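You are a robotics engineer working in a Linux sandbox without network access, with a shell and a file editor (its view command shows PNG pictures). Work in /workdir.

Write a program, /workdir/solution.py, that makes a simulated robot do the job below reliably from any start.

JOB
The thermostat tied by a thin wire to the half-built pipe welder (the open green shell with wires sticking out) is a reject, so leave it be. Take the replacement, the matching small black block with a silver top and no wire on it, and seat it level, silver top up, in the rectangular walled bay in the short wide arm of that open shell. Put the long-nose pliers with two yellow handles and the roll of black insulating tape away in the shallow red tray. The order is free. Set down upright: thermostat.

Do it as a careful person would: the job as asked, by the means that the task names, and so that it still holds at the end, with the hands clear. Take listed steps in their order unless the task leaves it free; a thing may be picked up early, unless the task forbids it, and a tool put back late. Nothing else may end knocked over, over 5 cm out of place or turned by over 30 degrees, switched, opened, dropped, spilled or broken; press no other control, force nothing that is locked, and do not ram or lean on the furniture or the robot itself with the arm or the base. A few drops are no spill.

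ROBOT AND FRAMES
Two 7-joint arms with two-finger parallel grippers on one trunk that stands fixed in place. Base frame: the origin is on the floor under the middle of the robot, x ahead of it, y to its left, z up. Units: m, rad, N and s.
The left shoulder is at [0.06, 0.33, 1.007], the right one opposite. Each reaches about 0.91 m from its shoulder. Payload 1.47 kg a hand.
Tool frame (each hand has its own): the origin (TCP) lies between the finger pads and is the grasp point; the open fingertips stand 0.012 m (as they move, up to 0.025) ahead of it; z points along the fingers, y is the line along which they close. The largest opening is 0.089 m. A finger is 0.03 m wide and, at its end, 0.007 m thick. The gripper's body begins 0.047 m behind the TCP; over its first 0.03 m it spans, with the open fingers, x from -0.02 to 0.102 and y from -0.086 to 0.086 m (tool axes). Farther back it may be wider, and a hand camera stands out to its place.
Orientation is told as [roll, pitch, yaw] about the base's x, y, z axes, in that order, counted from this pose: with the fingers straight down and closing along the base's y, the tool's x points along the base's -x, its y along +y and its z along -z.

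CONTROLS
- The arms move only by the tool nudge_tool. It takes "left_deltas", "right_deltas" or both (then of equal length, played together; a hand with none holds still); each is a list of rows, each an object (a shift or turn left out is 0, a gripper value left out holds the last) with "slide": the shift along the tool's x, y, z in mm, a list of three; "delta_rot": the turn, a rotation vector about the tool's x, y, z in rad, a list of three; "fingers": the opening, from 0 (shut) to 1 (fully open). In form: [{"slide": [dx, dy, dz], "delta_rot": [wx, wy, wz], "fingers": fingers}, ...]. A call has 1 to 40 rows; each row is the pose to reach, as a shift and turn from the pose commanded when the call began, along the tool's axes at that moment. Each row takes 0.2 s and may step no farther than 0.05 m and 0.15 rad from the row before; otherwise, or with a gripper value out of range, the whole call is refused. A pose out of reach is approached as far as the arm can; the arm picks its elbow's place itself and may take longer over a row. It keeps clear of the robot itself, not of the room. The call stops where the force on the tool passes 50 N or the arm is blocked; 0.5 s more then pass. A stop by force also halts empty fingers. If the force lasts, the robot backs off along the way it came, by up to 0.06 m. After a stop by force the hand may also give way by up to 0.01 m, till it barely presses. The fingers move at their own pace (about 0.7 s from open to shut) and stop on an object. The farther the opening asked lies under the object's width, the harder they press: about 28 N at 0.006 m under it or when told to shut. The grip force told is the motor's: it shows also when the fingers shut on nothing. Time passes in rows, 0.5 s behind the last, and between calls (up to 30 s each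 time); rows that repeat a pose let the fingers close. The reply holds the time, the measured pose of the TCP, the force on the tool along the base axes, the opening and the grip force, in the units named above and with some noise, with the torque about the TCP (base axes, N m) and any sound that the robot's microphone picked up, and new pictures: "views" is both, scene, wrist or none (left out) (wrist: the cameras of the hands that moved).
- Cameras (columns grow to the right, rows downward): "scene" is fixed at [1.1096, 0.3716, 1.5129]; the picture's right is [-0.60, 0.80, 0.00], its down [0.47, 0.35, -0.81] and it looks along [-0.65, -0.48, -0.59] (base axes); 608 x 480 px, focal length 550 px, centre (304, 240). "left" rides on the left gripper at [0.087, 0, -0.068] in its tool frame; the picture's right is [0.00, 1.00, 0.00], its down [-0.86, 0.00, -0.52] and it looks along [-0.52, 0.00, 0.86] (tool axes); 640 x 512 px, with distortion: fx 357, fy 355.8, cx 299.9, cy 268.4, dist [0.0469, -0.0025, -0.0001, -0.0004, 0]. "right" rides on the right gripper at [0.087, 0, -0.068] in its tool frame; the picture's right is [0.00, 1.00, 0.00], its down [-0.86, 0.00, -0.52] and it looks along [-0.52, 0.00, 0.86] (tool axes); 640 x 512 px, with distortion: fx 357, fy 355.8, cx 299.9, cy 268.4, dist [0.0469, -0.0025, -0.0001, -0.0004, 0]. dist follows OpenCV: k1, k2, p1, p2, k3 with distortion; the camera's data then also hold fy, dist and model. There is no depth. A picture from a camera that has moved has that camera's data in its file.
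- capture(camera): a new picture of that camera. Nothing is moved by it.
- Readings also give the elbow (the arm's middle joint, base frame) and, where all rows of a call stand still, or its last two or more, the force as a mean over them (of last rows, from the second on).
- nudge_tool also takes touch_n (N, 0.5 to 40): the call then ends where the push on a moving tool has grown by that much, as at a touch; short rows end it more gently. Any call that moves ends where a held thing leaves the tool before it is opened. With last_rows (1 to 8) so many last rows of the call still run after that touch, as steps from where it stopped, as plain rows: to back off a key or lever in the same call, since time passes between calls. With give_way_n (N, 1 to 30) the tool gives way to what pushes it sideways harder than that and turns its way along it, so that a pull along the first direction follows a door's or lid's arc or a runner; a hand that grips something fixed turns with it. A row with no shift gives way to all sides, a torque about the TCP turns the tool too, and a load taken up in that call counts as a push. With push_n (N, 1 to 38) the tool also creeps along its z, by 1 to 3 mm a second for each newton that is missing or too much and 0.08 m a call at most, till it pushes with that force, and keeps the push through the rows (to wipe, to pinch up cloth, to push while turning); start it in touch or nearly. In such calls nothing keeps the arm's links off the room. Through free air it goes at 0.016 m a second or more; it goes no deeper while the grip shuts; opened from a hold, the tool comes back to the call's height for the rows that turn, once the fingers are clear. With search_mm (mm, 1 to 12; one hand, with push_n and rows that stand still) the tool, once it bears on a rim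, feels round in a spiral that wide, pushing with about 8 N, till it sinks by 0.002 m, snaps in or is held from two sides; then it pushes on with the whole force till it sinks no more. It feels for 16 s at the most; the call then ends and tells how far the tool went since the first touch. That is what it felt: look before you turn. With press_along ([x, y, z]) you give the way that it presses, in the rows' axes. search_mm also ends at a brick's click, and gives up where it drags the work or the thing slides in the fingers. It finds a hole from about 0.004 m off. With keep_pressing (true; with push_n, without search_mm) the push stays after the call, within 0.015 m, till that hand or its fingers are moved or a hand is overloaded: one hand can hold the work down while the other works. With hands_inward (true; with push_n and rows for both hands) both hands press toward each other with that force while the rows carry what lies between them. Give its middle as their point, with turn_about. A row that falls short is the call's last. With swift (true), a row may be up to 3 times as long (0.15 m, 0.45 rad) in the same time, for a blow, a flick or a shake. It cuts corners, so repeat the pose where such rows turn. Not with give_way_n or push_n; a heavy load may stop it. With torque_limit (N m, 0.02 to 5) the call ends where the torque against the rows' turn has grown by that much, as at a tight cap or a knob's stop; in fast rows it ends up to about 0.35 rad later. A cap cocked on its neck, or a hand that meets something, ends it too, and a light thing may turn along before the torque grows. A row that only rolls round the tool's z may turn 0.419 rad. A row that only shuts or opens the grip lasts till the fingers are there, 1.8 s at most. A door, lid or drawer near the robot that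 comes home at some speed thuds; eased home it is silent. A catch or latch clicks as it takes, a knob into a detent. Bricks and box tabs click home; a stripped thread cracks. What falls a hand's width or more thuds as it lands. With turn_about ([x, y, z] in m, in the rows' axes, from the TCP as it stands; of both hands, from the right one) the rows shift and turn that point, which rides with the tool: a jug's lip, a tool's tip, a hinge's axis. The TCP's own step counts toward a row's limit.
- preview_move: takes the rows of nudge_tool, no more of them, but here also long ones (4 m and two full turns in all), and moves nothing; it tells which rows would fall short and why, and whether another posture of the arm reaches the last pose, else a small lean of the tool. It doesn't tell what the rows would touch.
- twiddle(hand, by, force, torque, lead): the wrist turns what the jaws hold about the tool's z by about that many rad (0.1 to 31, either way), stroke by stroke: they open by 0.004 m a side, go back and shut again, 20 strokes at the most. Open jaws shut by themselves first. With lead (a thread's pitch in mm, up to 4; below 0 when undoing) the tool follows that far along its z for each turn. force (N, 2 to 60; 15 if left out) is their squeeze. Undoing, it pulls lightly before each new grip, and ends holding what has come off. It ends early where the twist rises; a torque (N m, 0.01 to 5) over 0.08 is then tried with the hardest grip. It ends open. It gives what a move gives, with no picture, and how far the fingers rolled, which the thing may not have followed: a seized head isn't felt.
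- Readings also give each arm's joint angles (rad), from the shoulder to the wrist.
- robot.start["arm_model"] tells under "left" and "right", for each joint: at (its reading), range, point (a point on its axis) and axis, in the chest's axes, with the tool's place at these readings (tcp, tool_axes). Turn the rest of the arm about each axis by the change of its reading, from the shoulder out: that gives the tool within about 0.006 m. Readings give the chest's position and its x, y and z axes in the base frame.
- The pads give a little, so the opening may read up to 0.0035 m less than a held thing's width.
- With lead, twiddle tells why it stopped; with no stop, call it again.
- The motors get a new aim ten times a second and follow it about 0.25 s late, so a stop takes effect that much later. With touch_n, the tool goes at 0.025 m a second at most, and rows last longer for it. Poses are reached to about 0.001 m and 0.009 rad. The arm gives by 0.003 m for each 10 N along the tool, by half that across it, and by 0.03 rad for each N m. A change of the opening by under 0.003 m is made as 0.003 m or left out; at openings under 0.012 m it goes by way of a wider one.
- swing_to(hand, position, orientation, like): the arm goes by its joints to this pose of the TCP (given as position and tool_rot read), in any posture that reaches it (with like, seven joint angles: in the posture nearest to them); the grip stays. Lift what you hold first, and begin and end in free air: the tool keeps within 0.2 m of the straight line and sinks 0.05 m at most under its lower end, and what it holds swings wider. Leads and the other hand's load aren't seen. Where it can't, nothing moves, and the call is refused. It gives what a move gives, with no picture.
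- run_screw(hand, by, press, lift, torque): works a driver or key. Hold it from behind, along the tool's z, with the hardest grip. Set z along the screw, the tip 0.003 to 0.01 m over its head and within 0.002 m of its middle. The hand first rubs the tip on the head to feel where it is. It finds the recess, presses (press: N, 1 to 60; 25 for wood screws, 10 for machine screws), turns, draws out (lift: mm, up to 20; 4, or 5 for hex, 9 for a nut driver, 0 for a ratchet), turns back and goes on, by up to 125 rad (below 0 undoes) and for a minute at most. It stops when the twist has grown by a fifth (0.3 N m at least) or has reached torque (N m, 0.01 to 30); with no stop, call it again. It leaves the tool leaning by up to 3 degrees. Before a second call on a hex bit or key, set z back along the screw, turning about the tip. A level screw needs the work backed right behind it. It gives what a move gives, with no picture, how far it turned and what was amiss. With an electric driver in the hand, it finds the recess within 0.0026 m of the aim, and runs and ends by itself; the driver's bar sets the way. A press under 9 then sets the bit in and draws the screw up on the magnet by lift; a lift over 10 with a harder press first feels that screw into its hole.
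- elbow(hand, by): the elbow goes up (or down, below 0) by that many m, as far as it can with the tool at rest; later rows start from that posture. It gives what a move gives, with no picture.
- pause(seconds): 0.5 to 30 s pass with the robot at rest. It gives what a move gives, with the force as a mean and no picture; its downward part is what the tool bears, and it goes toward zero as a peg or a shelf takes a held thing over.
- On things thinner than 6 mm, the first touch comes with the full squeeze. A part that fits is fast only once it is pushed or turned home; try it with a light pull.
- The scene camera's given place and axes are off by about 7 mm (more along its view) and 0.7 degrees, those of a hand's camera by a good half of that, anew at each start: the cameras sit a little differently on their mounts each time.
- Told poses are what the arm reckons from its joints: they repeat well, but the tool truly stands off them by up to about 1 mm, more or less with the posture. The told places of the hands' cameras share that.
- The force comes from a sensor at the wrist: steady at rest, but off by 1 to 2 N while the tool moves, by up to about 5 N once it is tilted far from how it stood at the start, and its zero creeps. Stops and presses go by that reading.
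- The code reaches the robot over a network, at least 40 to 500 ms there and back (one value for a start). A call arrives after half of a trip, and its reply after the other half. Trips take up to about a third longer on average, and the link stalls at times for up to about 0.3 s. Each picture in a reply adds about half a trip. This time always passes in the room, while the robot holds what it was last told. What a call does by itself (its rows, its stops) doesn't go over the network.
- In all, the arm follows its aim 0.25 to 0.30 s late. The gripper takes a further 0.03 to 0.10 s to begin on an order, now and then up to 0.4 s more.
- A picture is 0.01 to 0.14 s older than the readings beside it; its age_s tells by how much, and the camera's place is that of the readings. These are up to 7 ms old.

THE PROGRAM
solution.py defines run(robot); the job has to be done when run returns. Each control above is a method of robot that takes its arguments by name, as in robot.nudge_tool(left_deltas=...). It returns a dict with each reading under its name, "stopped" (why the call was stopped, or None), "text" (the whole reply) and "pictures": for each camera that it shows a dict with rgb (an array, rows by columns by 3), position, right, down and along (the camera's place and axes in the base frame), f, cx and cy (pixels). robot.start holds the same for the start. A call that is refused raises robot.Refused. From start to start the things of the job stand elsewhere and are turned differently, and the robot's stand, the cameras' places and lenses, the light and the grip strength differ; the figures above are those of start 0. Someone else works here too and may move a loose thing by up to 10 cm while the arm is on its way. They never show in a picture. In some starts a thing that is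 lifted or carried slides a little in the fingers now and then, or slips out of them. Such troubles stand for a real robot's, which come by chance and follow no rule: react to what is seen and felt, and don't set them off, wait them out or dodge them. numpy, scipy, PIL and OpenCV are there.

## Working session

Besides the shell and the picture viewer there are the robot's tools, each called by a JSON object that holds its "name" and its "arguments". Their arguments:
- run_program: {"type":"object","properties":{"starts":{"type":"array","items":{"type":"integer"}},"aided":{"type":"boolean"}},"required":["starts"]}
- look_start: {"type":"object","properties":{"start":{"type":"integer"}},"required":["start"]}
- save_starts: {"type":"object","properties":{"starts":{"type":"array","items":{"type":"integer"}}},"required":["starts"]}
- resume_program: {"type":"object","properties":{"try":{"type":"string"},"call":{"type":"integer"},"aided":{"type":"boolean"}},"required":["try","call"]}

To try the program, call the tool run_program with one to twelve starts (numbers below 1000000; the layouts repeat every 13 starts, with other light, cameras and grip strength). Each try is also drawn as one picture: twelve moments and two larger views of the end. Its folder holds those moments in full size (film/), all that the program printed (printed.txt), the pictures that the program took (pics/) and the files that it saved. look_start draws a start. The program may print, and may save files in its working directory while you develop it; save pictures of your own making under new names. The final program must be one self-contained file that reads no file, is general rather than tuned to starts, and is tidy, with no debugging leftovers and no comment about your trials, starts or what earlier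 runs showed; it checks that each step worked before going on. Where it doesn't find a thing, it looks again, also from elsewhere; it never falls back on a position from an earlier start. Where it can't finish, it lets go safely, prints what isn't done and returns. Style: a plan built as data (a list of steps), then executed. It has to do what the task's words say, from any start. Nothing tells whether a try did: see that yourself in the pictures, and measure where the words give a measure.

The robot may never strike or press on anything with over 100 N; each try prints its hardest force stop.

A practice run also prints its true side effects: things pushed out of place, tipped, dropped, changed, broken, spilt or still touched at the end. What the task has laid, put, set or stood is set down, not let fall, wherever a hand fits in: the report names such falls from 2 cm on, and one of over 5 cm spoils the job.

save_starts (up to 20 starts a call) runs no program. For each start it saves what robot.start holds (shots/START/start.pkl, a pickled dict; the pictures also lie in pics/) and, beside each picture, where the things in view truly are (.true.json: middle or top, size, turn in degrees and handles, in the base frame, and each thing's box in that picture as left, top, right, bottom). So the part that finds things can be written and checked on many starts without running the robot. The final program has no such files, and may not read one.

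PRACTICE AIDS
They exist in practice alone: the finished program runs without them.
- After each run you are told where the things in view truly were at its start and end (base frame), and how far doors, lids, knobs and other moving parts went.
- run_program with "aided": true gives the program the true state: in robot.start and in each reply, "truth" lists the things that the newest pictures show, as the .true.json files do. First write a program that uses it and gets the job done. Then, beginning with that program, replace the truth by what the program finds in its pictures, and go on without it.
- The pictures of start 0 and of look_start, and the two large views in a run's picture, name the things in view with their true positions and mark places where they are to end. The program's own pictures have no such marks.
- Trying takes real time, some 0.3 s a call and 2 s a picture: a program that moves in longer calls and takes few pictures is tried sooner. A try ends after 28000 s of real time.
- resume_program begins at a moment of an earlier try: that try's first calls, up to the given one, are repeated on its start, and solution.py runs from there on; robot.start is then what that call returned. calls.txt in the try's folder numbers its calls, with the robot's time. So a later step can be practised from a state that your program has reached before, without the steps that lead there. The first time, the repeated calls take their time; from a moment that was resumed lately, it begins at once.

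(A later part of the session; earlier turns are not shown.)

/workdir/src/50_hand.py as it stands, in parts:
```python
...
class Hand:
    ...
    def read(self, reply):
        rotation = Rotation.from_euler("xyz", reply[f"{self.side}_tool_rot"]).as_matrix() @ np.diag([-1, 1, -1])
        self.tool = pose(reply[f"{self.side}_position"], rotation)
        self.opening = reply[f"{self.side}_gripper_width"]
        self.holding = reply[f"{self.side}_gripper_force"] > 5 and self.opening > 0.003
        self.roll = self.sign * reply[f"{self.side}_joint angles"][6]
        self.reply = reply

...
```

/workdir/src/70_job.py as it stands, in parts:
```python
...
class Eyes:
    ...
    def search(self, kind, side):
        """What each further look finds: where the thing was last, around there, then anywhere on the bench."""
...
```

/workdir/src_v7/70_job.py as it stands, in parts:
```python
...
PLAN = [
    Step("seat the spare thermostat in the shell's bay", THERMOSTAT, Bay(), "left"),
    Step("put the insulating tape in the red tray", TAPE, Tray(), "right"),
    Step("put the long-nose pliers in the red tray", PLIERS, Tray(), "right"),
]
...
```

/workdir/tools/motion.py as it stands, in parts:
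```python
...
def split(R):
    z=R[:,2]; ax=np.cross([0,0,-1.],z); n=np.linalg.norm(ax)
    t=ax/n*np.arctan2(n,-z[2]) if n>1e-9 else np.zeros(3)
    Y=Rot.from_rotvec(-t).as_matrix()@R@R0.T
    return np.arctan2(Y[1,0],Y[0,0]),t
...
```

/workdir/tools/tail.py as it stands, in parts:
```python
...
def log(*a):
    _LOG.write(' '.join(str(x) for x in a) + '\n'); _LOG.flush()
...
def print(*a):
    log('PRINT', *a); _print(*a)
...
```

```bash
cd /workdir && for s in 554 567 580 593; do echo == $s; grep -v '^  #' runs/063_start$s/log.txt | grep -A60 'PLAN tape' | grep -v 'spot\|mount' | cut -c1-230 | head -24; done
```

```text
== 554
PLAN tape right Tray cost 10.6 pads [ 0.  0. 11.] open 78 lean 25>25 tilt 0>3 start [ 620.3 -348.8  799.2    0.2   45. ] place [ 826.4 -251.8  805.8    3.3   11.4] gaps pick 55.0 place 5.0 body 5.4 11.1s
    refit tape support 0.99 moved [ -0.2   0.6  -0.2  -6.2 -11.8   0. ] 
    held tape support 0.97 moved [-0.2  0.2 -0.4 -1.2 11.2  0.9] at [ 619.  -348.2  848.1    0.8   45. ] 0.0s 
    CORD 31
    held tape support 0.97 moved [-0.  -0.3 -0.   0.5 15.8 -0.4] at [ 825.5 -250.2  849.9    3.4   11.7] 0.1s 
    refit tray support 1.00 moved [-0.7  4.5 -1.8  2.6  3.  40.7] 
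    PLACE moved [-4.1  1.2 -1.9 -3.   2.6 40.7]
SET DOWN tape off [0.6 0.4 0.2 3.9 2.4 0.2] tips 3.6
    CHANGE 0.0014 
    CHANGE 0.0000 
LOCATED tray [ 778.  -254.4  800.1    1.1  102.9] 
    aslant tape support 0.99 at [ 823.1 -252.1  804.4    0.6    0.2] 2.4s 
LOCATED tape [ 823.1 -252.3  802.9    0.9    0. ] 
LOCATED tray [ 777.6 -254.6  800.1    1.   102.9] 
LOCATED pair of pliers [ 667.8 -134.8  800.     0.     2.2] 
PLAN pair of pliers right Tray cost 9.7 pads [-55.    0.    4.5] open 61 lean 14>13 tilt 0>1 start [ 667.8 -134.8  800.     0.     2.2] place [ 792.5 -222.2  801.5    1.    37.9] gaps pick 57.6 place 8.8 body 1.4 2.3s
    refit pair of pliers support 0.83 moved [ 0.2 -0.4 -0.2 -0.2 -2.2 -3.2] 
PRINT put the long-nose pliers in the red tray: the right arm stopped in row 6 (right hand): the held thing left the tool; the commanded pose is now the measured one; looking again
LOCATED tray [ 778.  -254.4  800.1    0.9  102.9] 
    aslant pair of pliers support 0.90 at [ 669.1 -144.7  801.5    2.4    6.6] 2.7s 
LOCATED pair of pliers [ 669.  -144.3  800.     0.     6.7] 
PLAN pair of pliers right Tray cost 8.6 pads [-55.    0.    4.5] open 61 lean 14>13 tilt 0>1 start [ 669.  -144.3  800.     0.     6.7] place [ 793.3 -223.5  801.7    0.9   37.9] gaps pick 46.4 place 8.8 body 2.0 1.6s
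    refit pair of pliers support 0.82 moved [ 0.5  0.  -0.1 -0.3 -1.6 -2.4] 
PRINT put the long-nose pliers in the red tray: the right arm stopped in row 3 (right hand): the held thing left the tool; the commanded pose is now the measured one; looking again
== 567
PLAN tape right Tray cost 13.9 pads [ 0.   0.  13.8] open 78 lean 20>20 tilt 2>3 start [ 619.4 -349.1  799.2    1.9    0. ] place [ 812.  -227.9  804.1    3.5  -18.5] gaps pick 60.7 place 3.0 body 13.2 11.2s
    refit tape support 0.97 moved [  0.7  -0.1   0.5 -12.4 -37.2  -0. ] 
    held tape support 0.96 moved [ -0.1  -0.4  -0.3  -0.6 -20.6  -0.3] at [ 620.3 -349.8  850.4    5.2    0.1] 0.0s 
    CORD 518
    held tape support 0.96 moved [-0.3  0.  -0.5  1.1  0.8 31.6] at [ 812.1 -225.6  849.9    3.2  -16.5] 0.1s 
    refit tray support 0.94 moved [ -1.9   6.9  -2.9 -10.4 -36.   25.6] 
TROUBLE in check_place the tray is no longer where it was
SET DOWN tape off [ 0.2  0.1 -0.9 -1.2  2.6 -2.4] tips 8.3
PRINT put the insulating tape in the red tray: the tray is no longer where it was; looking again
LOCATED tray [ 773.2 -253.8  800.6    1.3  102.8] 
    aslant tape support 0.97 at [ 619.5 -347.5  798.3    0.9   -0. ] 2.4s 
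LOCATED tape [ 619.8 -347.7  799.7    0.2   -0. ] 
PLAN tape right Tray cost 14.3 pads [ 0.  0. 11.] open 78 lean 19>20 tilt 0>1 start [ 619.8 -347.7  799.7    0.2   30. ] place [ 799.1 -223.2  801.8    1.3  -47.2] gaps pick 60.5 place 3.0 body 7.6 12.0s
    refit tape support 0.99 moved [  0.8  -0.1  -1.6  -0.7 -65.2  -0. ] 
    held tape support 0.95 moved [-0.4  0.1  0.  -0.3 -8.2  3.2] at [ 620.1 -346.9  844.4    4.4   30.2] 0.1s 
    CORD 0
    held tape support 0.95 moved [-0.2 -0.3 -0.3  0.2  7.5  2.3] at [ 798.2 -222.3  841.8    0.9  -46.9] 0.1s 
    refit tray support 0.97 moved [ 0.2  0.7 -0.   4.1  3.4 -3.6] 
    PLACE moved [-0.4 -0.4 -0.2 -5.3 -0.9 -3.6]
SET DOWN tape off [ 0.7  0.7  1.4 -1.1 -8.9  1.1] tips 4.2
    CHANGE 0.0670 
    CHANGE 0.0472 
    CHANGE 0.0349 
    CHANGE 0.0725 
== 580
PLAN tape right Tray cost 14.1 pads [ 0.   0.  13.8] open 78 lean 25>28 tilt 0>3 start [ 620.3 -348.   799.1    0.2   -0. ] place [ 809.8 -218.   804.     3.2  -33.7] gaps pick 59.7 place 1.0 body 6.0 9.9s
    refit tape support 1.00 moved [ -0.3  -0.5   0.   -9.6 -12.6  -0. ] 
    held tape support 0.97 moved [ 0.3 -0.1  0.3  0.2 27.  -0.2] at [ 619.8 -348.   846.6    0.7    0.1] 0.1s 
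    CORD 297
    held tape support 0.97 moved [ -0.1   0.1  -0.3  -0.2 -10.8  -0.1] at [ 809.9 -216.6  846.7    3.6  -33.6] 0.1s 
    refit tray support 0.35 moved [  -1.4   -3.9   -2.9   -1.5   -0.8 -109.2] 
TROUBLE in check_place the tray is no longer where it was
SET DOWN tape off [ 0.3  0.6 32.3 -2.6  0.8 -4.7] tips 40.6
PRINT put the insulating tape in the red tray: the tray is no longer where it was; looking again
LOCATED tray [ 687.8 -298.7  801.2    0.8  116.2] 
    TUMBLED tape match 0.77 at [ 619.7 -346.9  831.5    3.1  145.5] 4.8s 
LOCATED tape [ 619.7 -346.9  831.5    3.1  145.5] 
PLAN tape right Tray cost 11.4 pads [ 0.  0. 11.] open 78 lean 2>1 tilt 3>1 start [ 619.7 -346.9  831.5    3.1   -4.5] place [ 707.6 -262.1  803.2    0.8  -33.8] gaps pick 7.4 place 3.2 body 6.6 13.4s
    refit tape support 0.98 moved [ -0.5  -0.3  -1.1 -32.8  11.8   0. ] 
    held tape support 0.97 moved [-0.  -0.   0.8 -1.4 30.8  2. ] at [ 617.5 -347.1  843.1    0.2   -4.3] 0.1s 
    CORD 1
    held tape support 0.97 moved [-0.1  0.2 -0.3 -1.6  1.  -0.5] at [ 707.2 -261.9  841.7    0.7  -33.6] 0.0s 
    refit tray support 0.96 moved [-1.6  3.4  0.4 29.  33.9 15.3] 
    PLACE moved [ -0.9  -3.7  -1.4 -42.  -14.9  15.3]
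SET DOWN tape off [ 0.5  0.4  3.5  1.5  3.3 -0.2] tips 6.7
    CHANGE 0.0002 
LOCATED tray [ 686.5 -300.8  802.6    2.1  117.3] 
    aslant tape support 0.99 at [ 707.4 -265.2  805.7    3.7   -0.2] 2.3s 
LOCATED tape [ 706.6 -265.   804.3    2.     0. ] 
== 593
PLAN tape right Tray cost 12.5 pads [ 0.   0.  13.8] open 78 lean 20>21 tilt 1>3 start [ 620.9 -348.8  798.6    0.7    0. ] place [ 814.3 -228.8  804.1    3.5  -18.5] gaps pick 60.5 place 3.6 body 13.2 11.2s
    refit tape support 0.99 moved [-1.9 -0.3  0.3 -8.9 34.6 -0. ] 
    held tape support 0.98 moved [ 0.  -0.1 -0.5 -0.1 -4.  -0. ] at [ 619.2 -349.5  846.3    1.4   -0.4] 0.1s 
    CORD 412
    held tape support 0.97 moved [-0.   0.1 -0.2  0.8 -0.4  0.1] at [ 813.7 -226.1  847.3    3.4  -18.2] 0.0s 
    refit tray support 0.60 moved [ 0.3  8.2 -3.1 -4.9 10.9 -3.8] 
TROUBLE in check_place the tray is no longer where it was
SET DOWN tape off [ 0.6  0.5 -0.6 -1.4 -1.3 -0.7] tips 8.2
PRINT put the insulating tape in the red tray: the tray is no longer where it was; looking again
LOCATED tray [ 770.8 -253.5  800.8    1.3  101.2] 
    aslant tape support 0.98 at [ 621.2 -350.   800.3    4.6    0.6] 2.4s 
LOCATED tape [ 621.2 -350.   800.3    4.6    0.6] 
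PLAN tape right Tray cost 13.7 pads [ 0.   0.  13.8] open 78 lean 20>20 tilt 5>1 start [ 621.2 -350.   800.3    4.6   15.6] place [ 805.  -230.4  802.4    1.3  -18.8] gaps pick 62.7 place 4.0 body 13.0 11.3s
    refit tape support 0.99 moved [  0.2   0.5  -0.4   8.9 -43.8  -0. ] 
    held tape support 0.97 moved [-0.1  0.7 -0.8 -0.3 27.5  0.2] at [ 620.7 -349.1  844.2    4.7   15.6] 0.0s 
    CORD 0
    held tape support 0.97 moved [-0.1 -0.1 -0.5 -0.6 21.   0.7] at [ 804.6 -229.6  841.5    1.2  -19. ] 0.1s 
    refit tray support 0.96 moved [ 0.1  1.9 -0.4 -7.3  8.7 -0.6] 
    PLACE moved [ -1.7  -0.9  -0.3  -3.9 -10.7  -0.6]
SET DOWN tape off [-0.1  0.2  1.6 -3.7  1.9 -0.1] tips 11.1
    CHANGE 0.0003 
LOCATED tray [ 770.1 -254.3  800.2    0.9  100.8] 
    aslant tape support 0.99 at [ 801.  -231.5  804.9    5.1   -0.3] 2.3s 
LOCATED tape [ 801.  -231.5  804.9    5.1   -0.3] 
```

View /workdir/runs/063_start554/film.png

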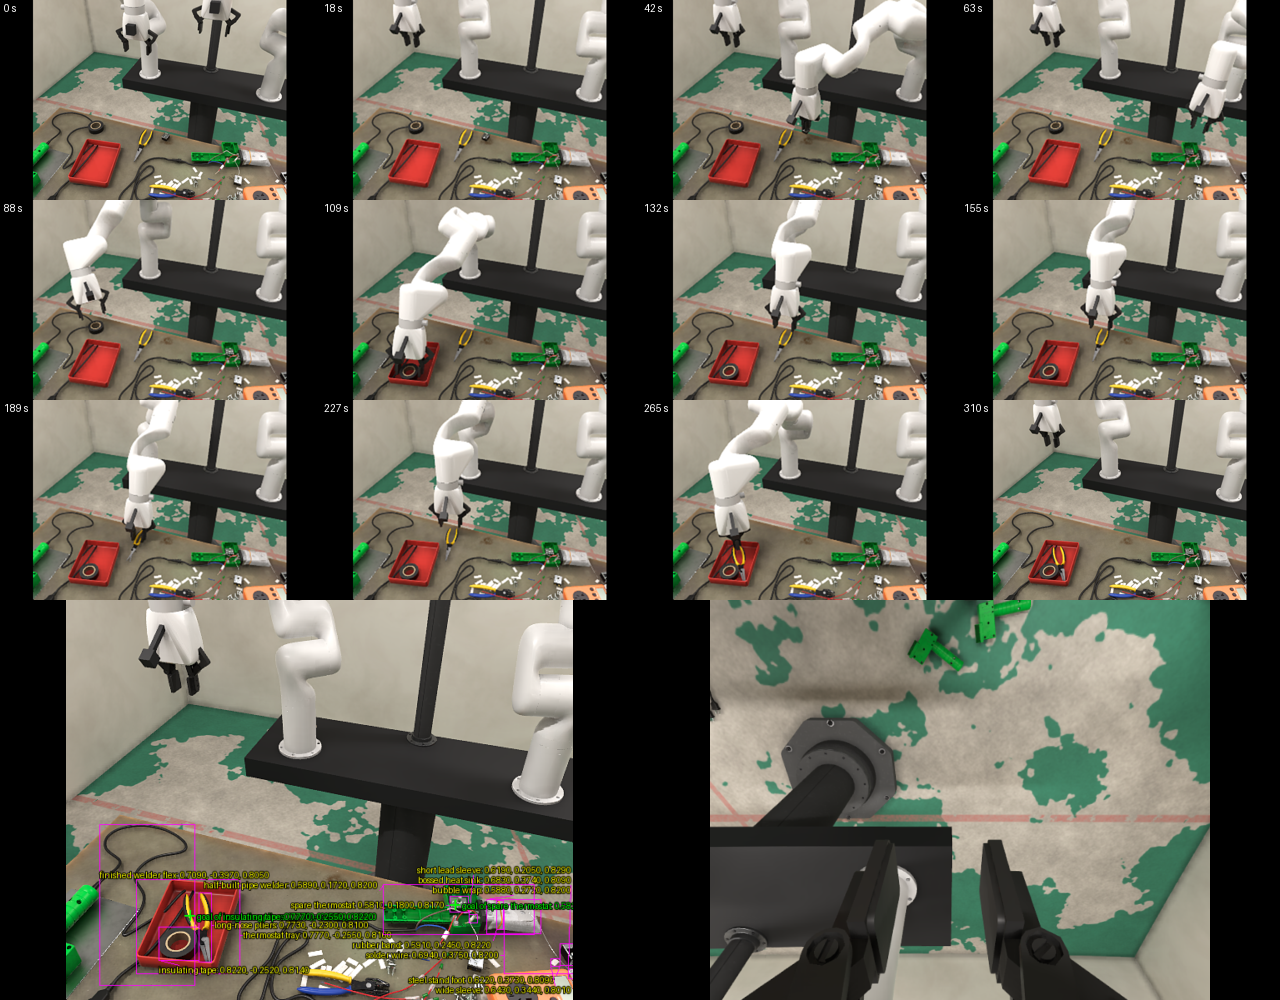

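```bash
cd /workdir && grep -A75 'PLAN pair' runs/063_start554/log.txt | grep -v 'spot\|mount' | cut -c1-250 | head -110
```

```text
PLAN pair of pliers right Tray cost 9.7 pads [-55.    0.    4.5] open 61 lean 14>13 tilt 0>1 start [ 667.8 -134.8  800.     0.     2.2] place [ 792.5 -222.2  801.5    1.    37.9] gaps pick 57.6 place 8.8 body 1.4 2.3s
  #45 131.6 nudge r n=5 [0.6082, -0.1369, 0.8815] w 0.0617 0.0 F [0.1, -0.5, -0.1] q [1.2, 0.5, -1.0, 1.9, 0.5, 0.7, -0.0] el 1.2461  PIC 
    refit pair of pliers support 0.83 moved [ 0.2 -0.4 -0.2 -0.2 -2.2 -3.2] 
  #46 132.6 nudge r n=2 [0.6138, -0.1375, 0.8583] w 0.0617 0.1 F [0.6, -0.4, -0.1] q [1.2, 0.6, -0.9, 1.9, 0.6, 0.7, -0.1] el 1.2361   
  #47 134.8 nudge r n=7 [0.6137, -0.137, 0.8277] w 0.0617 0.0 F [-0.2, -0.1, -0.2] q [1.1, 0.6, -0.8, 1.9, 0.6, 0.6, -0.1] el 1.225 touch  
  #48 136.7 nudge r n=7 [0.6137, -0.1371, 0.8233] w 0.0617 0.1 F [-0.2, -0.2, 0.6] q [1.1, 0.6, -0.8, 1.9, 0.6, 0.6, -0.1] el 1.2249 touch  stopped in row 7 (right hand): the force on the tool changed by as much as was asked; the commanded pose now l
  #49 139.4 nudge r n=8 [0.6126, -0.1373, 0.8273] w 0.036 0.9 F [0.0, 0.2, -0.4] q [1.1, 0.6, -0.8, 2.0, 0.6, 0.6, -0.1] el 1.2269    heard: thud
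  #50 140.4 nudge r n=1 [0.6127, -0.1375, 0.8274] w 0.0317 28.0 F [0.1, -0.3, -0.2] q [1.1, 0.6, -0.8, 2.0, 0.6, 0.6, -0.1] el 1.2269   
  #51 142.0 nudge r n=7 [0.6133, -0.1377, 0.8631] w 0.0 22.8 F [0.5, -0.4, -0.6] q [1.2, 0.6, -0.9, 1.9, 0.6, 0.7, -0.0] el 1.2391  PIC stopped in row 6 (right hand): the held thing left the tool; the commanded pose is now the measured one
PRINT put the long-nose pliers in the red tray: the right arm stopped in row 6 (right hand): the held thing left the tool; the commanded pose is now the measured one; looking again
  #52 143.0 nudge r n=2 [0.6132, -0.1373, 0.885] w 0.0 22.8 F [0.4, -0.3, -0.3] q [1.2, 0.5, -0.9, 1.9, 0.5, 0.7, -0.0] el 1.2468   
  #53 144.9 nudge r n=6 [0.718, -0.2614, 0.9954] w 0.036 0.0 F [0.3, -0.7, 0.2] q [0.8, 0.6, -0.9, 1.4, 0.6, 1.1, -0.3] el 1.2299  PIC 
LOCATED tray [ 778.  -254.4  800.1    0.9  102.9] 
  #54 147.4 nudge r n=6 [0.5721, -0.1559, 0.965] w 0.036 0.1 F [0.3, -0.3, -0.3] q [1.3, 0.1, -1.0, 2.1, 0.1, 0.7, -0.1] el 1.296  PIC 
  #55 148.9 nudge r n=3 [0.5791, -0.2159, 0.9655] w 0.036 0.0 F [0.4, -0.2, -0.1] q [1.2, 0.1, -1.0, 2.1, 0.1, 0.7, -0.2] el 1.298  PIC 
    aslant pair of pliers support 0.90 at [ 669.1 -144.7  801.5    2.4    6.6] 2.7s 
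LOCATED pair of pliers [ 669.  -144.3  800.     0.     6.7] 
PLAN pair of pliers right Tray cost 8.6 pads [-55.    0.    4.5] open 61 lean 14>13 tilt 0>1 start [ 669.  -144.3  800.     0.     6.7] place [ 793.3 -223.5  801.7    0.9   37.9] gaps pick 46.4 place 8.8 body 2.0 1.6s
  #56 155.2 nudge r n=5 [0.6097, -0.1518, 0.8816] w 0.0607 0.0 F [0.5, -0.1, 0.2] q [1.2, 0.5, -0.9, 2.0, 0.5, 0.7, -0.1] el 1.254  PIC 
    refit pair of pliers support 0.82 moved [ 0.5  0.  -0.1 -0.3 -1.6 -2.4] 
  #57 156.2 nudge r n=2 [0.6161, -0.1503, 0.8584] w 0.0607 0.0 F [0.3, -0.3, -0.4] q [1.1, 0.5, -0.8, 2.0, 0.6, 0.6, -0.2] el 1.2431   
  #58 158.3 nudge r n=7 [0.6158, -0.1505, 0.8268] w 0.0607 0.1 F [0.1, -0.2, -0.1] q [1.0, 0.6, -0.8, 2.0, 0.6, 0.6, -0.2] el 1.2329 touch  
  #59 159.8 nudge r n=6 [0.6157, -0.1504, 0.8233] w 0.0607 0.5 F [0.4, -0.2, 0.5] q [1.0, 0.6, -0.8, 2.0, 0.6, 0.6, -0.2] el 1.232 touch  stopped in row 5 (right hand): the force on the tool changed by as much as was asked; the commanded pose now l
  #60 163.1 nudge r n=8 [0.6153, -0.1504, 0.8274] w 0.036 0.6 F [0.3, 0.0, -0.3] q [1.1, 0.6, -0.8, 2.0, 0.6, 0.6, -0.2] el 1.2332   
  #61 164.3 nudge r n=1 [0.6155, -0.1506, 0.8277] w 0.0317 27.2 F [-0.1, -0.4, 2.1] q [1.1, 0.6, -0.8, 2.0, 0.6, 0.6, -0.2] el 1.2332    heard: thud
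  #62 165.3 nudge r n=7 [0.615, -0.1511, 0.8457] w 0.0 22.2 F [0.5, -0.4, -0.1] q [1.1, 0.5, -0.8, 2.0, 0.6, 0.6, -0.2] el 1.2409  PIC stopped in row 3 (right hand): the held thing left the tool; the commanded pose is now the measured one
PRINT put the long-nose pliers in the red tray: the right arm stopped in row 3 (right hand): the held thing left the tool; the commanded pose is now the measured one; looking again
  #63 166.6 nudge r n=3 [0.6148, -0.1514, 0.8854] w 0.0 22.5 F [0.4, -0.3, -0.3] q [1.1, 0.5, -0.9, 1.9, 0.5, 0.7, -0.1] el 1.2541   
  #64 168.3 nudge r n=6 [0.7188, -0.2609, 0.9954] w 0.036 0.0 F [0.4, -0.5, 0.0] q [0.7, 0.6, -0.9, 1.4, 0.5, 1.0, -0.3] el 1.2309  PIC 
LOCATED tray [ 777.8 -254.3  800.     1.   102.9] 
  #65 170.7 nudge r n=6 [0.5715, -0.167, 0.9652] w 0.036 0.1 F [0.3, -0.3, 0.1] q [1.2, 0.1, -1.0, 2.1, 0.1, 0.7, -0.1] el 1.2973  PIC 
  #66 172.1 nudge r n=3 [0.5767, -0.2273, 0.9658] w 0.036 0.0 F [0.3, -0.4, -0.2] q [1.2, 0.0, -1.0, 2.1, 0.1, 0.7, -0.2] el 1.299  PIC 
    aslant pair of pliers support 0.90 at [ 672.1 -157.1  798.7    0.8    4.3] 2.7s 
LOCATED pair of pliers [ 672.  -156.9  800.     0.     4.4] 
PLAN pair of pliers right Tray cost 9.0 pads [-55.    0.    4.5] open 61 lean 14>13 tilt 0>1 start [ 672.  -156.9  800.     0.     4.4] place [ 792.7 -222.   801.5    1.    37.9] gaps pick 41.6 place 8.8 body 1.4 2.7s
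  #67 179.6 nudge r n=5 [0.6123, -0.1613, 0.8819] w 0.0607 0.1 F [0.4, -0.4, 0.0] q [1.1, 0.5, -0.9, 2.0, 0.5, 0.7, -0.1] el 1.256  PIC 
    refit pair of pliers support 0.82 moved [ 0.2 -0.7 -0.2 -0.3 -2.4 -4.5] 
  #68 180.7 nudge r n=2 [0.6185, -0.1617, 0.8576] w 0.0607 0.0 F [0.2, -0.5, -0.3] q [1.1, 0.5, -0.8, 2.0, 0.5, 0.6, -0.1] el 1.2461   
  #69 182.7 nudge r n=7 [0.6185, -0.1609, 0.8272] w 0.0607 0.0 F [0.3, -0.6, -0.1] q [1.0, 0.6, -0.7, 2.0, 0.6, 0.6, -0.1] el 1.236 touch  
  #70 184.2 nudge r n=6 [0.6188, -0.161, 0.8236] w 0.0607 0.1 F [0.2, -0.5, 0.3] q [1.0, 0.6, -0.7, 2.0, 0.6, 0.6, -0.2] el 1.234 touch  stopped in row 4 (right hand): the force on the tool changed by as much as was asked; the commanded pose now l
  #71 187.8 nudge r n=8 [0.618, -0.1607, 0.8272] w 0.0329 0.7 F [-0.1, 0.0, 0.7] q [1.0, 0.6, -0.7, 2.0, 0.6, 0.6, -0.1] el 1.2361   
  #72 189.3 nudge r n=1 [0.6179, -0.161, 0.8273] w 0.0317 27.5 F [0.2, -0.3, -0.2] q [1.0, 0.6, -0.8, 2.0, 0.6, 0.6, -0.1] el 1.2361    heard: thud
  #73 190.5 nudge r n=7 [0.6171, -0.1612, 0.8456] w 0.0 21.0 F [0.3, -0.4, -0.3] q [1.0, 0.5, -0.8, 2.0, 0.5, 0.6, -0.1] el 1.243  PIC stopped in row 3 (right hand): the held thing left the tool; the commanded pose is now the measured one
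PRINT put the long-nose pliers in the red tray: the right arm stopped in row 3 (right hand): the held thing left the tool; the commanded pose is now the measured one; looking again
  #74 191.7 nudge r n=3 [0.6169, -0.1604, 0.885] w 0.0 20.5 F [0.1, -0.5, -0.1] q [1.1, 0.4, -0.8, 1.9, 0.4, 0.7, -0.1] el 1.2561   
  #75 193.5 nudge r n=6 [0.7189, -0.261, 0.9958] w 0.036 0.0 F [0.4, -0.3, 0.0] q [0.7, 0.6, -0.8, 1.4, 0.5, 1.0, -0.3] el 1.235  PIC 
LOCATED tray [ 777.5 -254.4  800.2    1.   102.9] 
  #76 195.8 nudge r n=6 [0.5733, -0.1772, 0.965] w 0.036 0.1 F [0.5, -0.5, 0.0] q [1.2, 0.1, -0.9, 2.1, 0.1, 0.7, -0.0] el 1.2979  PIC 
  #77 197.3 nudge r n=3 [0.5828, -0.237, 0.9649] w 0.036 0.1 F [0.4, -0.5, -0.3] q [1.1, 0.0, -0.9, 2.1, 0.1, 0.7, -0.2] el 1.2988  PIC 
    aslant pair of pliers support 0.90 at [ 673.5 -165.9  800.1    1.8    8.8] 2.3s 
LOCATED pair of pliers [ 673.4 -165.6  800.     0.     8.8] 
PLAN pair of pliers right Tray cost 9.8 pads [-55.    0.    4.5] open 61 lean 14>13 tilt 0>1 start [ 673.4 -165.6  800.     0.     8.8] place [ 792.4 -222.1  801.7    1.    37.9] gaps pick 34.4 place 9.4 body 1.4 2.4s
  #78 204.1 nudge r n=5 [0.6142, -0.1748, 0.8818] w 0.0607 0.2 F [0.4, -0.1, 0.0] q [1.0, 0.4, -0.8, 2.0, 0.4, 0.7, -0.2] el 1.26  PIC 
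    refit pair of pliers support 0.81 moved [ 0.7 -0.4 -0.1 -0.2 -1.7 -4.4] 
  #79 205.1 nudge r n=2 [0.6214, -0.1733, 0.8579] w 0.0607 0.1 F [0.3, -0.2, -0.2] q [1.0, 0.5, -0.8, 2.0, 0.5, 0.6, -0.2] el 1.2487   
  #80 207.1 nudge r n=7 [0.6208, -0.1743, 0.8266] w 0.0607 0.1 F [0.3, -0.5, -0.1] q [0.9, 0.5, -0.7, 2.0, 0.6, 0.6, -0.2] el 1.2391 touch  
  #81 208.7 nudge r n=6 [0.6206, -0.1734, 0.8233] w 0.0607 0.1 F [0.3, -0.6, 0.2] q [0.9, 0.5, -0.7, 2.0, 0.6, 0.6, -0.2] el 1.2379 touch  stopped in row 5 (right hand): the force on the tool changed by as much as was asked; the commanded pose now l
  #82 211.7 nudge r n=8 [0.6198, -0.1741, 0.8269] w 0.0348 1.4 F [0.4, -0.5, -0.1] q [0.9, 0.5, -0.7, 2.0, 0.6, 0.6, -0.2] el 1.24   
  #83 212.6 nudge r n=1 [0.6198, -0.174, 0.8272] w 0.0317 27.4 F [0.5, -0.5, 0.0] q [0.9, 0.5, -0.7, 2.0, 0.6, 0.6, -0.2] el 1.24    heard: thud
  #84 213.7 nudge r n=7 [0.6193, -0.1742, 0.8453] w 0.0 22.1 F [0.1, -0.2, -0.3] q [1.0, 0.5, -0.7, 2.0, 0.5, 0.6, -0.2] el 1.2471  PIC stopped in row 3 (right hand): the held thing left the tool; the commanded pose is now the measured one
PRINT put the long-nose pliers in the red tray: the right arm stopped in row 3 (right hand): the held thing left the tool; the commanded pose is now the measured one; looking again
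  #85 215.0 nudge r n=3 [0.6195, -0.1742, 0.8851] w 0.0 22.5 F [0.1, -0.5, -0.6] q [1.0, 0.4, -0.8, 2.0, 0.4, 0.7, -0.2] el 1.26   
  #86 216.8 nudge r n=6 [0.7186, -0.2608, 0.9956] w 0.036 0.0 F [0.5, -0.5, 0.1] q [0.7, 0.6, -0.8, 1.4, 0.5, 1.0, -0.3] el 1.236  PIC 
LOCATED tray [ 777.8 -254.6  800.1    1.   102.9] 
  #87 219.2 nudge r n=6 [0.5762, -0.188, 0.9649] w 0.036 0.0 F [0.4, -0.4, -0.1] q [1.1, 0.1, -0.9, 2.1, 0.1, 0.7, -0.0] el 1.2979  PIC 
  #88 220.6 nudge r n=3 [0.5912, -0.2454, 0.9653] w 0.036 0.1 F [0.2, -0.2, -0.1] q [1.0, 0.1, -0.9, 2.1, 0.1, 0.7, -0.2] el 1.297  PIC 
    aslant pair of pliers support 0.90 at [ 676.8 -176.5  801.2    1.7   14.2] 2.1s 
LOCATED pair of pliers [ 676.6 -176.1  799.9    0.    14.4] 
PLAN pair of pliers right Tray cost 7.1 pads [-62.    0.    4.5] open 61 lean 7>6 tilt 0>1 start [ 676.6 -176.1  799.9    0.    14.4] place [ 791.4 -224.9  801.6    1.    39.9] gaps pick 41.4 place 15.8 body 2.0 1.8s
  #89 226.6 nudge r n=5 [0.6108, -0.1931, 0.8816] w 0.0607 0.1 F [0.3, -0.4, 0.1] q [0.9, 0.5, -0.8, 1.9, 0.4, 0.8, -0.3] el 1.254  PIC 
    refit pair of pliers support 0.81 moved [-0.5 -0.3 -0.1 -0.3 -1.7 -4.9] 
  #90 227.7 nudge r n=2 [0.6135, -0.1928, 0.8554] w 0.0607 0.1 F [0.3, -0.2, 0.0] q [0.9, 0.5, -0.8, 1.9, 0.5, 0.8, -0.3] el 1.2459   
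  #91 229.5 nudge r n=6 [0.6131, -0.1921, 0.8255] w 0.0607 0.1 F [0.3, -0.2, 0.0] q [0.9, 0.5, -0.7, 1.9, 0.5, 0.7, -0.3] el 1.2362 touch  
  #92 231.2 nudge r n=6 [0.6132, -0.1918, 0.8225] w 0.0607 0.0 F [0.1, 0.0, 0.5] q [0.9, 0.6, -0.7, 1.9, 0.5, 0.7, -0.4] el 1.235 touch  stopped in row 6 (right hand): the force on the tool changed by as much as was asked; the commanded pose now l
  #93 234.7 nudge r n=8 [0.6129, -0.1918, 0.826] w 0.036 0.9 F [0.4, -0.4, 0.0] q [0.9, 0.5, -0.7, 1.9, 0.5, 0.7, -0.3] el 1.2371    heard: thud
  #94 235.7 nudge r n=1 [0.6143, -0.1921, 0.8321] w 0.0269 23.4 F [-5.8, -0.6, 14.2] q [0.9, 0.5, -0.7, 1.9, 0.5, 0.7, -0.3] el 1.2391   
  #95 237.9 nudge r n=1 [0.6156, -0.1932, 0.8346] w 0.0509 0.1 F [0.2, -0.1, 0.0] q [0.9, 0.5, -0.7, 1.9, 0.5, 0.7, -0.3] el 1.239   
PRINT put the long-nose pliers in the red tray: the fingers did not close on the pair of pliers; looking again
  #96 239.3 nudge r n=4 [0.6128, -0.1918, 0.8852] w 0.0509 0.0 F [0.0, -0.2, 0.1] q [0.9, 0.4, -0.8, 1.9, 0.4, 0.8, -0.3] el 1.2558   
  #97 241.1 nudge r n=6 [0.7184, -0.261, 0.9954] w 0.0355 0.1 F [0.2, -0.1, -0.2] q [0.7, 0.6, -0.8, 1.4, 0.5, 1.0, -0.3] el 1.235  PIC 
LOCATED tray [ 777.6 -254.2  800.2    1.   102.9] 
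  #98 243.2 nudge r n=5 [0.5793, -0.1999, 0.9649] w 0.0355 0.1 F [0.5, -0.4, -0.1] q [1.1, 0.1, -0.9, 2.1, 0.1, 0.7, -0.0] el 1.2979  PIC 
  #99 244.6 nudge r n=3 [0.5929, -0.2598, 0.9649] w 0.0355 0.1 F [0.1, -0.6, 0.1] q [1.0, 0.1, -0.9, 2.1, 0.1, 0.7, -0.2] el 1.2971  PIC 
    aslant pair of pliers support 0.90 at [ 680.7 -175.   800.3    1.5   12.6] 2.0s 
LOCATED pair of pliers [ 680.7 -174.7  799.9    0.1   12.7] 
PLAN pair of pliers right Tray cost 8.1 pads [-55.    0.    4.5] open 61 lean 14>13 tilt 0>1 start [ 680.7 -174.7  799.9    0.1   12.7] place [ 792.5 -221.9  801.7    1.    37.9] gaps pick 25.0 place 8.8 body 2.0 2.1s
  #100 250.9 nudge r n=5 [0.6227, -0.1879, 0.8814] w 0.0607 0.0 F [0.2, -0.5, 0.1] q [1.0, 0.4, -0.8, 2.0, 0.5, 0.7, -0.3] el 1.2589  PIC 
    refit pair of pliers support 0.82 moved [ 0.1 -0.2 -0.2 -0.3 -2.  -3.9] 
  #101 252.0 nudge r n=2 [0.6284, -0.1859, 0.8572] w 0.0607 0.1 F [0.4, -0.3, -0.2] q [0.9, 0.5, -0.7, 2.0, 0.5, 0.6, -0.3] el 1.249   
  #102 253.8 nudge r n=6 [0.6277, -0.1862, 0.8268] w 0.0607 0.0 F [0.7, -0.8, -0.1] q [0.9, 0.5, -0.7, 2.0, 0.6, 0.6, -0.4] el 1.2389 touch  
  #103 255.5 nudge r n=6 [0.6277, -0.1862, 0.8232] w 0.0607 0.0 F [0.2, -0.4, 0.6] q [0.9, 0.5, -0.7, 2.0, 0.6, 0.6, -0.4] el 1.2381 touch  stopped in row 6 (right hand): the force on the tool changed by as much as was asked; the commanded pose now l
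  #104 258.8 nudge r n=8 [0.6264, -0.187, 0.827] w 0.036 0.4 F [0.0, -0.5, -0.4] q [0.9, 0.5, -0.7, 2.0, 0.6, 0.6, -0.4] el 1.24    heard: thud
  #105 259.8 nudge r n=1 [0.6268, -0.1868, 0.8274] w 0.0317 27.7 F [-0.2, -0.4, 0.1] q [0.9, 0.5, -0.7, 2.0, 0.6, 0.6, -0.4] el 1.24   
  #106 261.8 nudge r n=7 [0.6268, -0.1869, 0.8707] w 0.0317 27.7 F [0.4, -0.5, -1.6] q [0.9, 0.4, -0.7, 2.0, 0.5, 0.6, -0.3] el 1.255  PIC 
    held pair of pliers support 0.73 moved [-0.1  0.1 -1.3 -0.2 29.7  2.9] at [ 680.6 -174.8  840.1    1.2   12.6] 0.0s 
  #107 264.6 nudge r n=10 [0.7485, -0.2553, 0.873] w 0.0 22.5 F [0.4, -0.3, 0.1] q [0.4, 0.8, -0.5, 1.4, 0.6, 0.9, -0.9] el 1.188  PIC stopped in row 10 (right hand): the held thing left the tool; the commanded pose is now the measured one
PRINT put the long-nose pliers in the red tray: the right arm stopped in row 10 (right hand): the held thing left the tool; the commanded pose is now the measured one; looking again
  #108 265.4 nudge r n=1 [0.7486, -0.2552, 0.8848] w 0.0 22.7 F [0.1, -0.2, -0.2] q [0.4, 0.7, -0.5, 1.4, 0.6, 0.9, -0.9] el 1.1911   
  #109 267.2 nudge r n=6 [0.7182, -0.2607, 0.9957] w 0.036 0.1 F [0.2, -0.6, 0.3] q [0.7, 0.5, -0.7, 1.4, 0.4, 1.0, -0.2] el 1.238  PIC 
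LOCATED tray [ 776.9 -255.   799.5    0.5  103.3] 
  #110 268.7 nudge r n=2 [0.7079, -0.2521, 0.9655] w 0.036 0.1 F [0.6, -0.6, 0.1] q [0.7, 0.5, -0.8, 1.6, 0.5, 0.9, -0.3] el 1.2399  PIC 
  #111 270.0 nudge r n=3 [0.6699, -0.205, 0.9651] w 0.036 0.1 F [0.4, -0.6, 0.0] q [0.9, 0.4, -0.8, 1.7, 0.4, 0.9, -0.1] el 1.259  PIC 
    aslant pair of pliers support 0.90 at [ 799.3 -221.2  803.3   12.1   39. ] 2.2s 
LOCATED pair of pliers [ 799.3 -221.2  803.3   12.1   39. ] 
  #112 273.7 nudge r n=3 [0.7182, -0.2615, 0.9951] w 0.036 0.0 F [0.4, -0.6, -0.2] q [0.7, 0.5, -0.7, 1.4, 0.5, 1.0, -0.3] el 1.2369  PIC 
LOCATED tray [ 776.7 -254.6  799.7    0.4  103.2] 
  #113 276.7 nudge r n=10 [0.4001, -0.4493, 1.0799] w 0.036 0.0 F [0.7, -0.3, 0.1] q [0.7, -0.6, -0.7, 2.1, -0.4, 1.5, 0.0] el 1.2709   
  #114 280.1 nudge l n=10 [0.5241, 0.1967, 0.9244] w 0.036 0.1 F [-0.4, 0.0, 0.3] q [-0.0, -0.1, 0.3, 2.3, 0.0, 0.6, -0.0] el 1.3031  PIC 
LOCATED shell [582.4 179.2 799.8   0.   16.9] 
  #115 282.6 nudge l n=2 [0.5222, 0.1962, 0.9052] w 0.036 0.1 F [-0.3, 0.0, 0.1] q [-0.0, -0.0, 0.3, 2.4, 0.0, 0.5, -0.0] el 1.3021  PIC 
```

```bash
cd /workdir && grep -A22 'PLAN tape' runs/063_start580/log.txt | grep -v 'spot\|mount' | cut -c1-220 | head -30; ls runs/063_start580/pics | grep png | tr '\n' ' '
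```

```text
PLAN tape right Tray cost 14.1 pads [ 0.   0.  13.8] open 78 lean 25>28 tilt 0>3 start [ 620.3 -348.   799.1    0.2   -0. ] place [ 809.8 -218.   804.     3.2  -33.7] gaps pick 59.7 place 1.0 body 6.0 9.9s
  #29 108.0 nudge r n=4 [0.6106, -0.348, 0.8852] w 0.0774 0.0 F [0.3, 0.1, 0.1] q [0.6, 0.2, -0.7, 2.3, 0.4, 0.3, -0.4] el 1.286  PIC 
    refit tape support 1.00 moved [ -0.3  -0.5   0.   -9.6 -12.6  -0. ] 
  #30 109.4 nudge r n=2 [0.6214, -0.3486, 0.8633] w 0.0774 0.1 F [0.4, 0.1, 0.2] q [0.6, 0.3, -0.6, 2.2, 0.5, 0.2, -0.4] el 1.2759   
  #31 111.6 nudge r n=7 [0.6204, -0.348, 0.8328] w 0.0774 0.0 F [0.3, 0.0, 0.1] q [0.5, 0.4, -0.5, 2.2, 0.7, 0.2, -0.6] el 1.2661 touch  
  #32 113.6 nudge r n=1 [0.6205, -0.3478, 0.8331] w 0.0605 28.1 F [0.1, 0.1, 0.2] q [0.5, 0.4, -0.5, 2.2, 0.7, 0.2, -0.6] el 1.2661   
  #33 115.9 nudge r n=7 [0.6205, -0.3478, 0.8804] w 0.0605 27.5 F [0.2, 0.2, -0.3] q [0.6, 0.2, -0.6, 2.2, 0.5, 0.3, -0.4] el 1.281  PIC 
    held tape support 0.97 moved [ 0.3 -0.1  0.3  0.2 27.  -0.2] at [ 619.8 -348.   846.6    0.7    0.1] 0.1s 
    CORD 297
  #34 121.0 nudge r n=20 [0.6212, -0.3479, 1.0409] w 0.0602 26.2 F [0.4, -0.4, -0.9] q [0.8, -0.1, -0.8, 2.0, -0.0, 0.7, -0.0] el 1.3019   
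  #35 125.0 nudge r n=16 [0.8098, -0.2149, 0.8808] w 0.0602 26.7 F [-0.8, 0.1, -0.2] q [0.6, 1.0, -0.7, 1.1, 0.3, 0.9, 0.7] el 1.1219  PIC 
    held tape support 0.97 moved [ -0.1   0.1  -0.3  -0.2 -10.8  -0.1] at [ 809.9 -216.6  846.7    3.6  -33.6] 0.1s 
    refit tray support 0.35 moved [  -1.4   -3.9   -2.9   -1.5   -0.8 -109.2] 
TROUBLE in check_place the tray is no longer where it was
  #36 126.6 nudge r n=2 [0.8096, -0.214, 0.8822] w 0.0602 26.0 F [-0.7, -0.2, -0.2] q [0.6, 1.0, -0.7, 1.1, 0.3, 0.9, 0.7] el 1.121  PIC 
  #37 131.5 nudge r n=20 [0.6201, -0.3479, 0.8806] w 0.0602 26.8 F [0.0, 0.3, 0.3] q [0.5, 0.2, -0.5, 2.3, 0.4, 0.2, -0.3] el 1.2828   
  #38 133.6 nudge r n=10 [0.62, -0.3475, 0.8655] w 0.0602 26.3 F [0.4, 0.1, 1.2] q [0.4, 0.3, -0.4, 2.3, 0.4, 0.2, -0.4] el 1.2792 touch  stopped in row 6 (right hand): the force on the tool changed by as much as was ask
SET DOWN tape off [ 0.3  0.6 32.3 -2.6  0.8 -4.7] tips 40.6
  #39 134.8 nudge r n=1 [0.62, -0.3475, 0.8655] w 0.0659 0.1 F [0.3, -0.3, 0.3] q [0.4, 0.3, -0.4, 2.3, 0.4, 0.2, -0.4] el 1.2792   
PRINT put the insulating tape in the red tray: the tray is no longer where it was; looking again
  #40 136.0 nudge r n=2 [0.6197, -0.3479, 0.8849] w 0.0659 0.0 F [0.3, -0.2, 0.2] q [0.5, 0.2, -0.5, 2.3, 0.4, 0.2, -0.3] el 1.284   
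  #41 138.1 nudge r n=6 [0.7202, -0.2575, 0.9958] w 0.0358 0.0 F [0.1, -0.3, 0.0] q [0.5, 0.5, -0.5, 1.4, 0.3, 1.0, -0.2] el 1.2439  PIC 
--
PLAN tape right Tray cost 11.4 pads [ 0.  0. 11.] open 78 lean 2>1 tilt 3>1 start [ 619.7 -346.9  831.5    3.1   -4.5] place [ 707.6 -262.1  803.2    0.8  -33.8] gaps pick 7.4 place 3.2 body 6.6 13.4s
  #48 170.3 nudge r n=4 [0.6175, -0.3482, 0.9099] w 0.0774 0.1 F [0.0, -0.3, 0.3] q [0.6, 0.4, -0.7, 1.8, 0.3, 1.0, -0.2] el 1.2611  PIC 
    refit tape support 0.98 moved [ -0.5  -0.3  -1.1 -32.8  11.8   0. ] 
  #49 171.7 nudge r n=2 [0.6185, -0.3466, 0.8838] w 0.0774 0.0 F [0.2, -0.3, -0.1] q [0.6, 0.4, -0.7, 1.8, 0.3, 1.0, -0.2] el 1.2541   
  #50 174.0 nudge r n=7 [0.6184, -0.3471, 0.8541] w 0.0774 0.0 F [0.0, -0.3, -0.1] q [0.6, 0.5, -0.7, 1.9, 0.4, 0.9, -0.2] el 1.246 touch  
  #51 175.9 nudge r n=1 [0.6192, -0.3471, 0.8554] w 0.0608 27.7 F [0.2, -0.2, 3.2] q [0.6, 0.5, -0.7, 1.9, 0.4, 0.9, -0.2] el 1.2469   
  #52 177.4 nudge r n=3 [0.618, -0.3471, 0.8673] w 0.0608 27.9 F [0.1, -0.3, -0.5] q [0.6, 0.5, -0.7, 1.8, 0.4, 0.9, -0.2] el 1.2499  PIC 
000_left.png 000_right.png 000_scene.png 003_right.png 007_left.png 008_left.png 010_left.png 011_left.png 013_left.png 014_left.png 016_left.png 017_left.png 023_left.png 024_left.png 033_left.png 035_left.png 036_left.png 039_right.png 040_right.png 042_right.png 047_right.png 050_right.png 052_right.png 058_right.png 059_right.png 060_right.png 062_right.png 063_right.png 064_right.png 065_right.png 066_right.png 071_right.png 072_right.png 077_right.png 080_right.png 082_right.png 083_right.png 084_right.png 085_right.png 087_right.png 088_right.png 095_right.png 096_right.png 101_right.png 104_right.png 106_right.png 108_right.png 111_right.png 113_right.png 115_right.png 116_right.png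 117_right.png 118_right.png 126_right.png 128_right.png 130_right.png 132_left.png 134_left.png 135_left.png 137_right.png 138_right.png 139_right.png 141_right.png 142_right.png 143_right.png 144_right.png 145_right.png 146_right.png 147_right.png 
```

```bash
cd /workdir && python - <<'EOF'
from PIL import Image
d='runs/063_start580/pics/'
ims=[Image.open(d+f'{n:03d}_right.png').convert('RGB').resize((480,384)) for n in (39,42,47,50,52,58)]
S=Image.new('RGB',(1440,768))
for i,m in enumerate(ims): S.paste(m,(480*(i%3),384*(i//3)))
S.save('view/a.png')
EOF
python - <<'EOF'
import glob,re,collections
st=collections.defaultdict(lambda:[0,0,[]])
for f in sorted(glob.glob('runs/0[2-9]*/log.txt')):
    t=open(f).read()
    parts=re.split(r'(?m)^(?=PLAN )',t)
    for p in parts:
        m=re.match(r'PLAN pair of pliers \w+ Tray cost \S+ pads \[\s*(\S+)\s.*?open (\d+) lean (\S+)>',p)
        if not m: continue
        body=p.split('LOCATED')[0]
        if 'no longer where' in body and 'pair of pliers is no' in body: continue
        k=(m[1],m[3]); st[k][0]+=1
        if 'left the tool' in body or 'slipped' in body or 'did not close' in body or 'sliding' in body:
            st[k][1]+=1; st[k][2].append(re.search(r'start(\d+)',f)[1]+('c' if 'did not close' in body else ''))
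for k in sorted(st): print(k,st[k])
EOF
```

```text
('-47.', '39') [8, 1, ['1819']]
('-55.', '-0') [3, 1, ['507']]
('-55.', '0') [11, 1, ['1380']]
('-55.', '14') [9, 9, ['216', '216', '216', '1699', '554', '554', '554', '554', '554']]
('-55.', '21') [2, 1, ['324c']]
('-55.', '39') [4, 1, ['314c']]
('-55.', '7') [4, 1, ['567']]
('-62.', '-0') [8, 2, ['1809', '1809']]
('-62.', '0') [6, 1, ['1692']]
('-62.', '14') [27, 8, ['1322', '1530', '308', '308', '1354', '1354', '1699', '1818']]
('-62.', '19') [2, 2, ['1702c', '1702c']]
('-62.', '21') [18, 2, ['1699', '527']]
('-62.', '27') [6, 2, ['1702c', '1702']]
('-62.', '28') [1, 1, ['1702c']]
('-62.', '30') [1, 0, []]
('-62.', '39') [2, 1, ['337c']]
('-62.', '4') [2, 0, []]
('-62.', '40') [1, 0, []]
('-62.', '5') [1, 1, ['1556']]
('-62.', '7') [19, 10, ['211', '211', '216', '1387', '1556', '1556', '1692', '1692', '1692', '554c']]
('-82.', '0') [2, 2, ['216', '216']]
```

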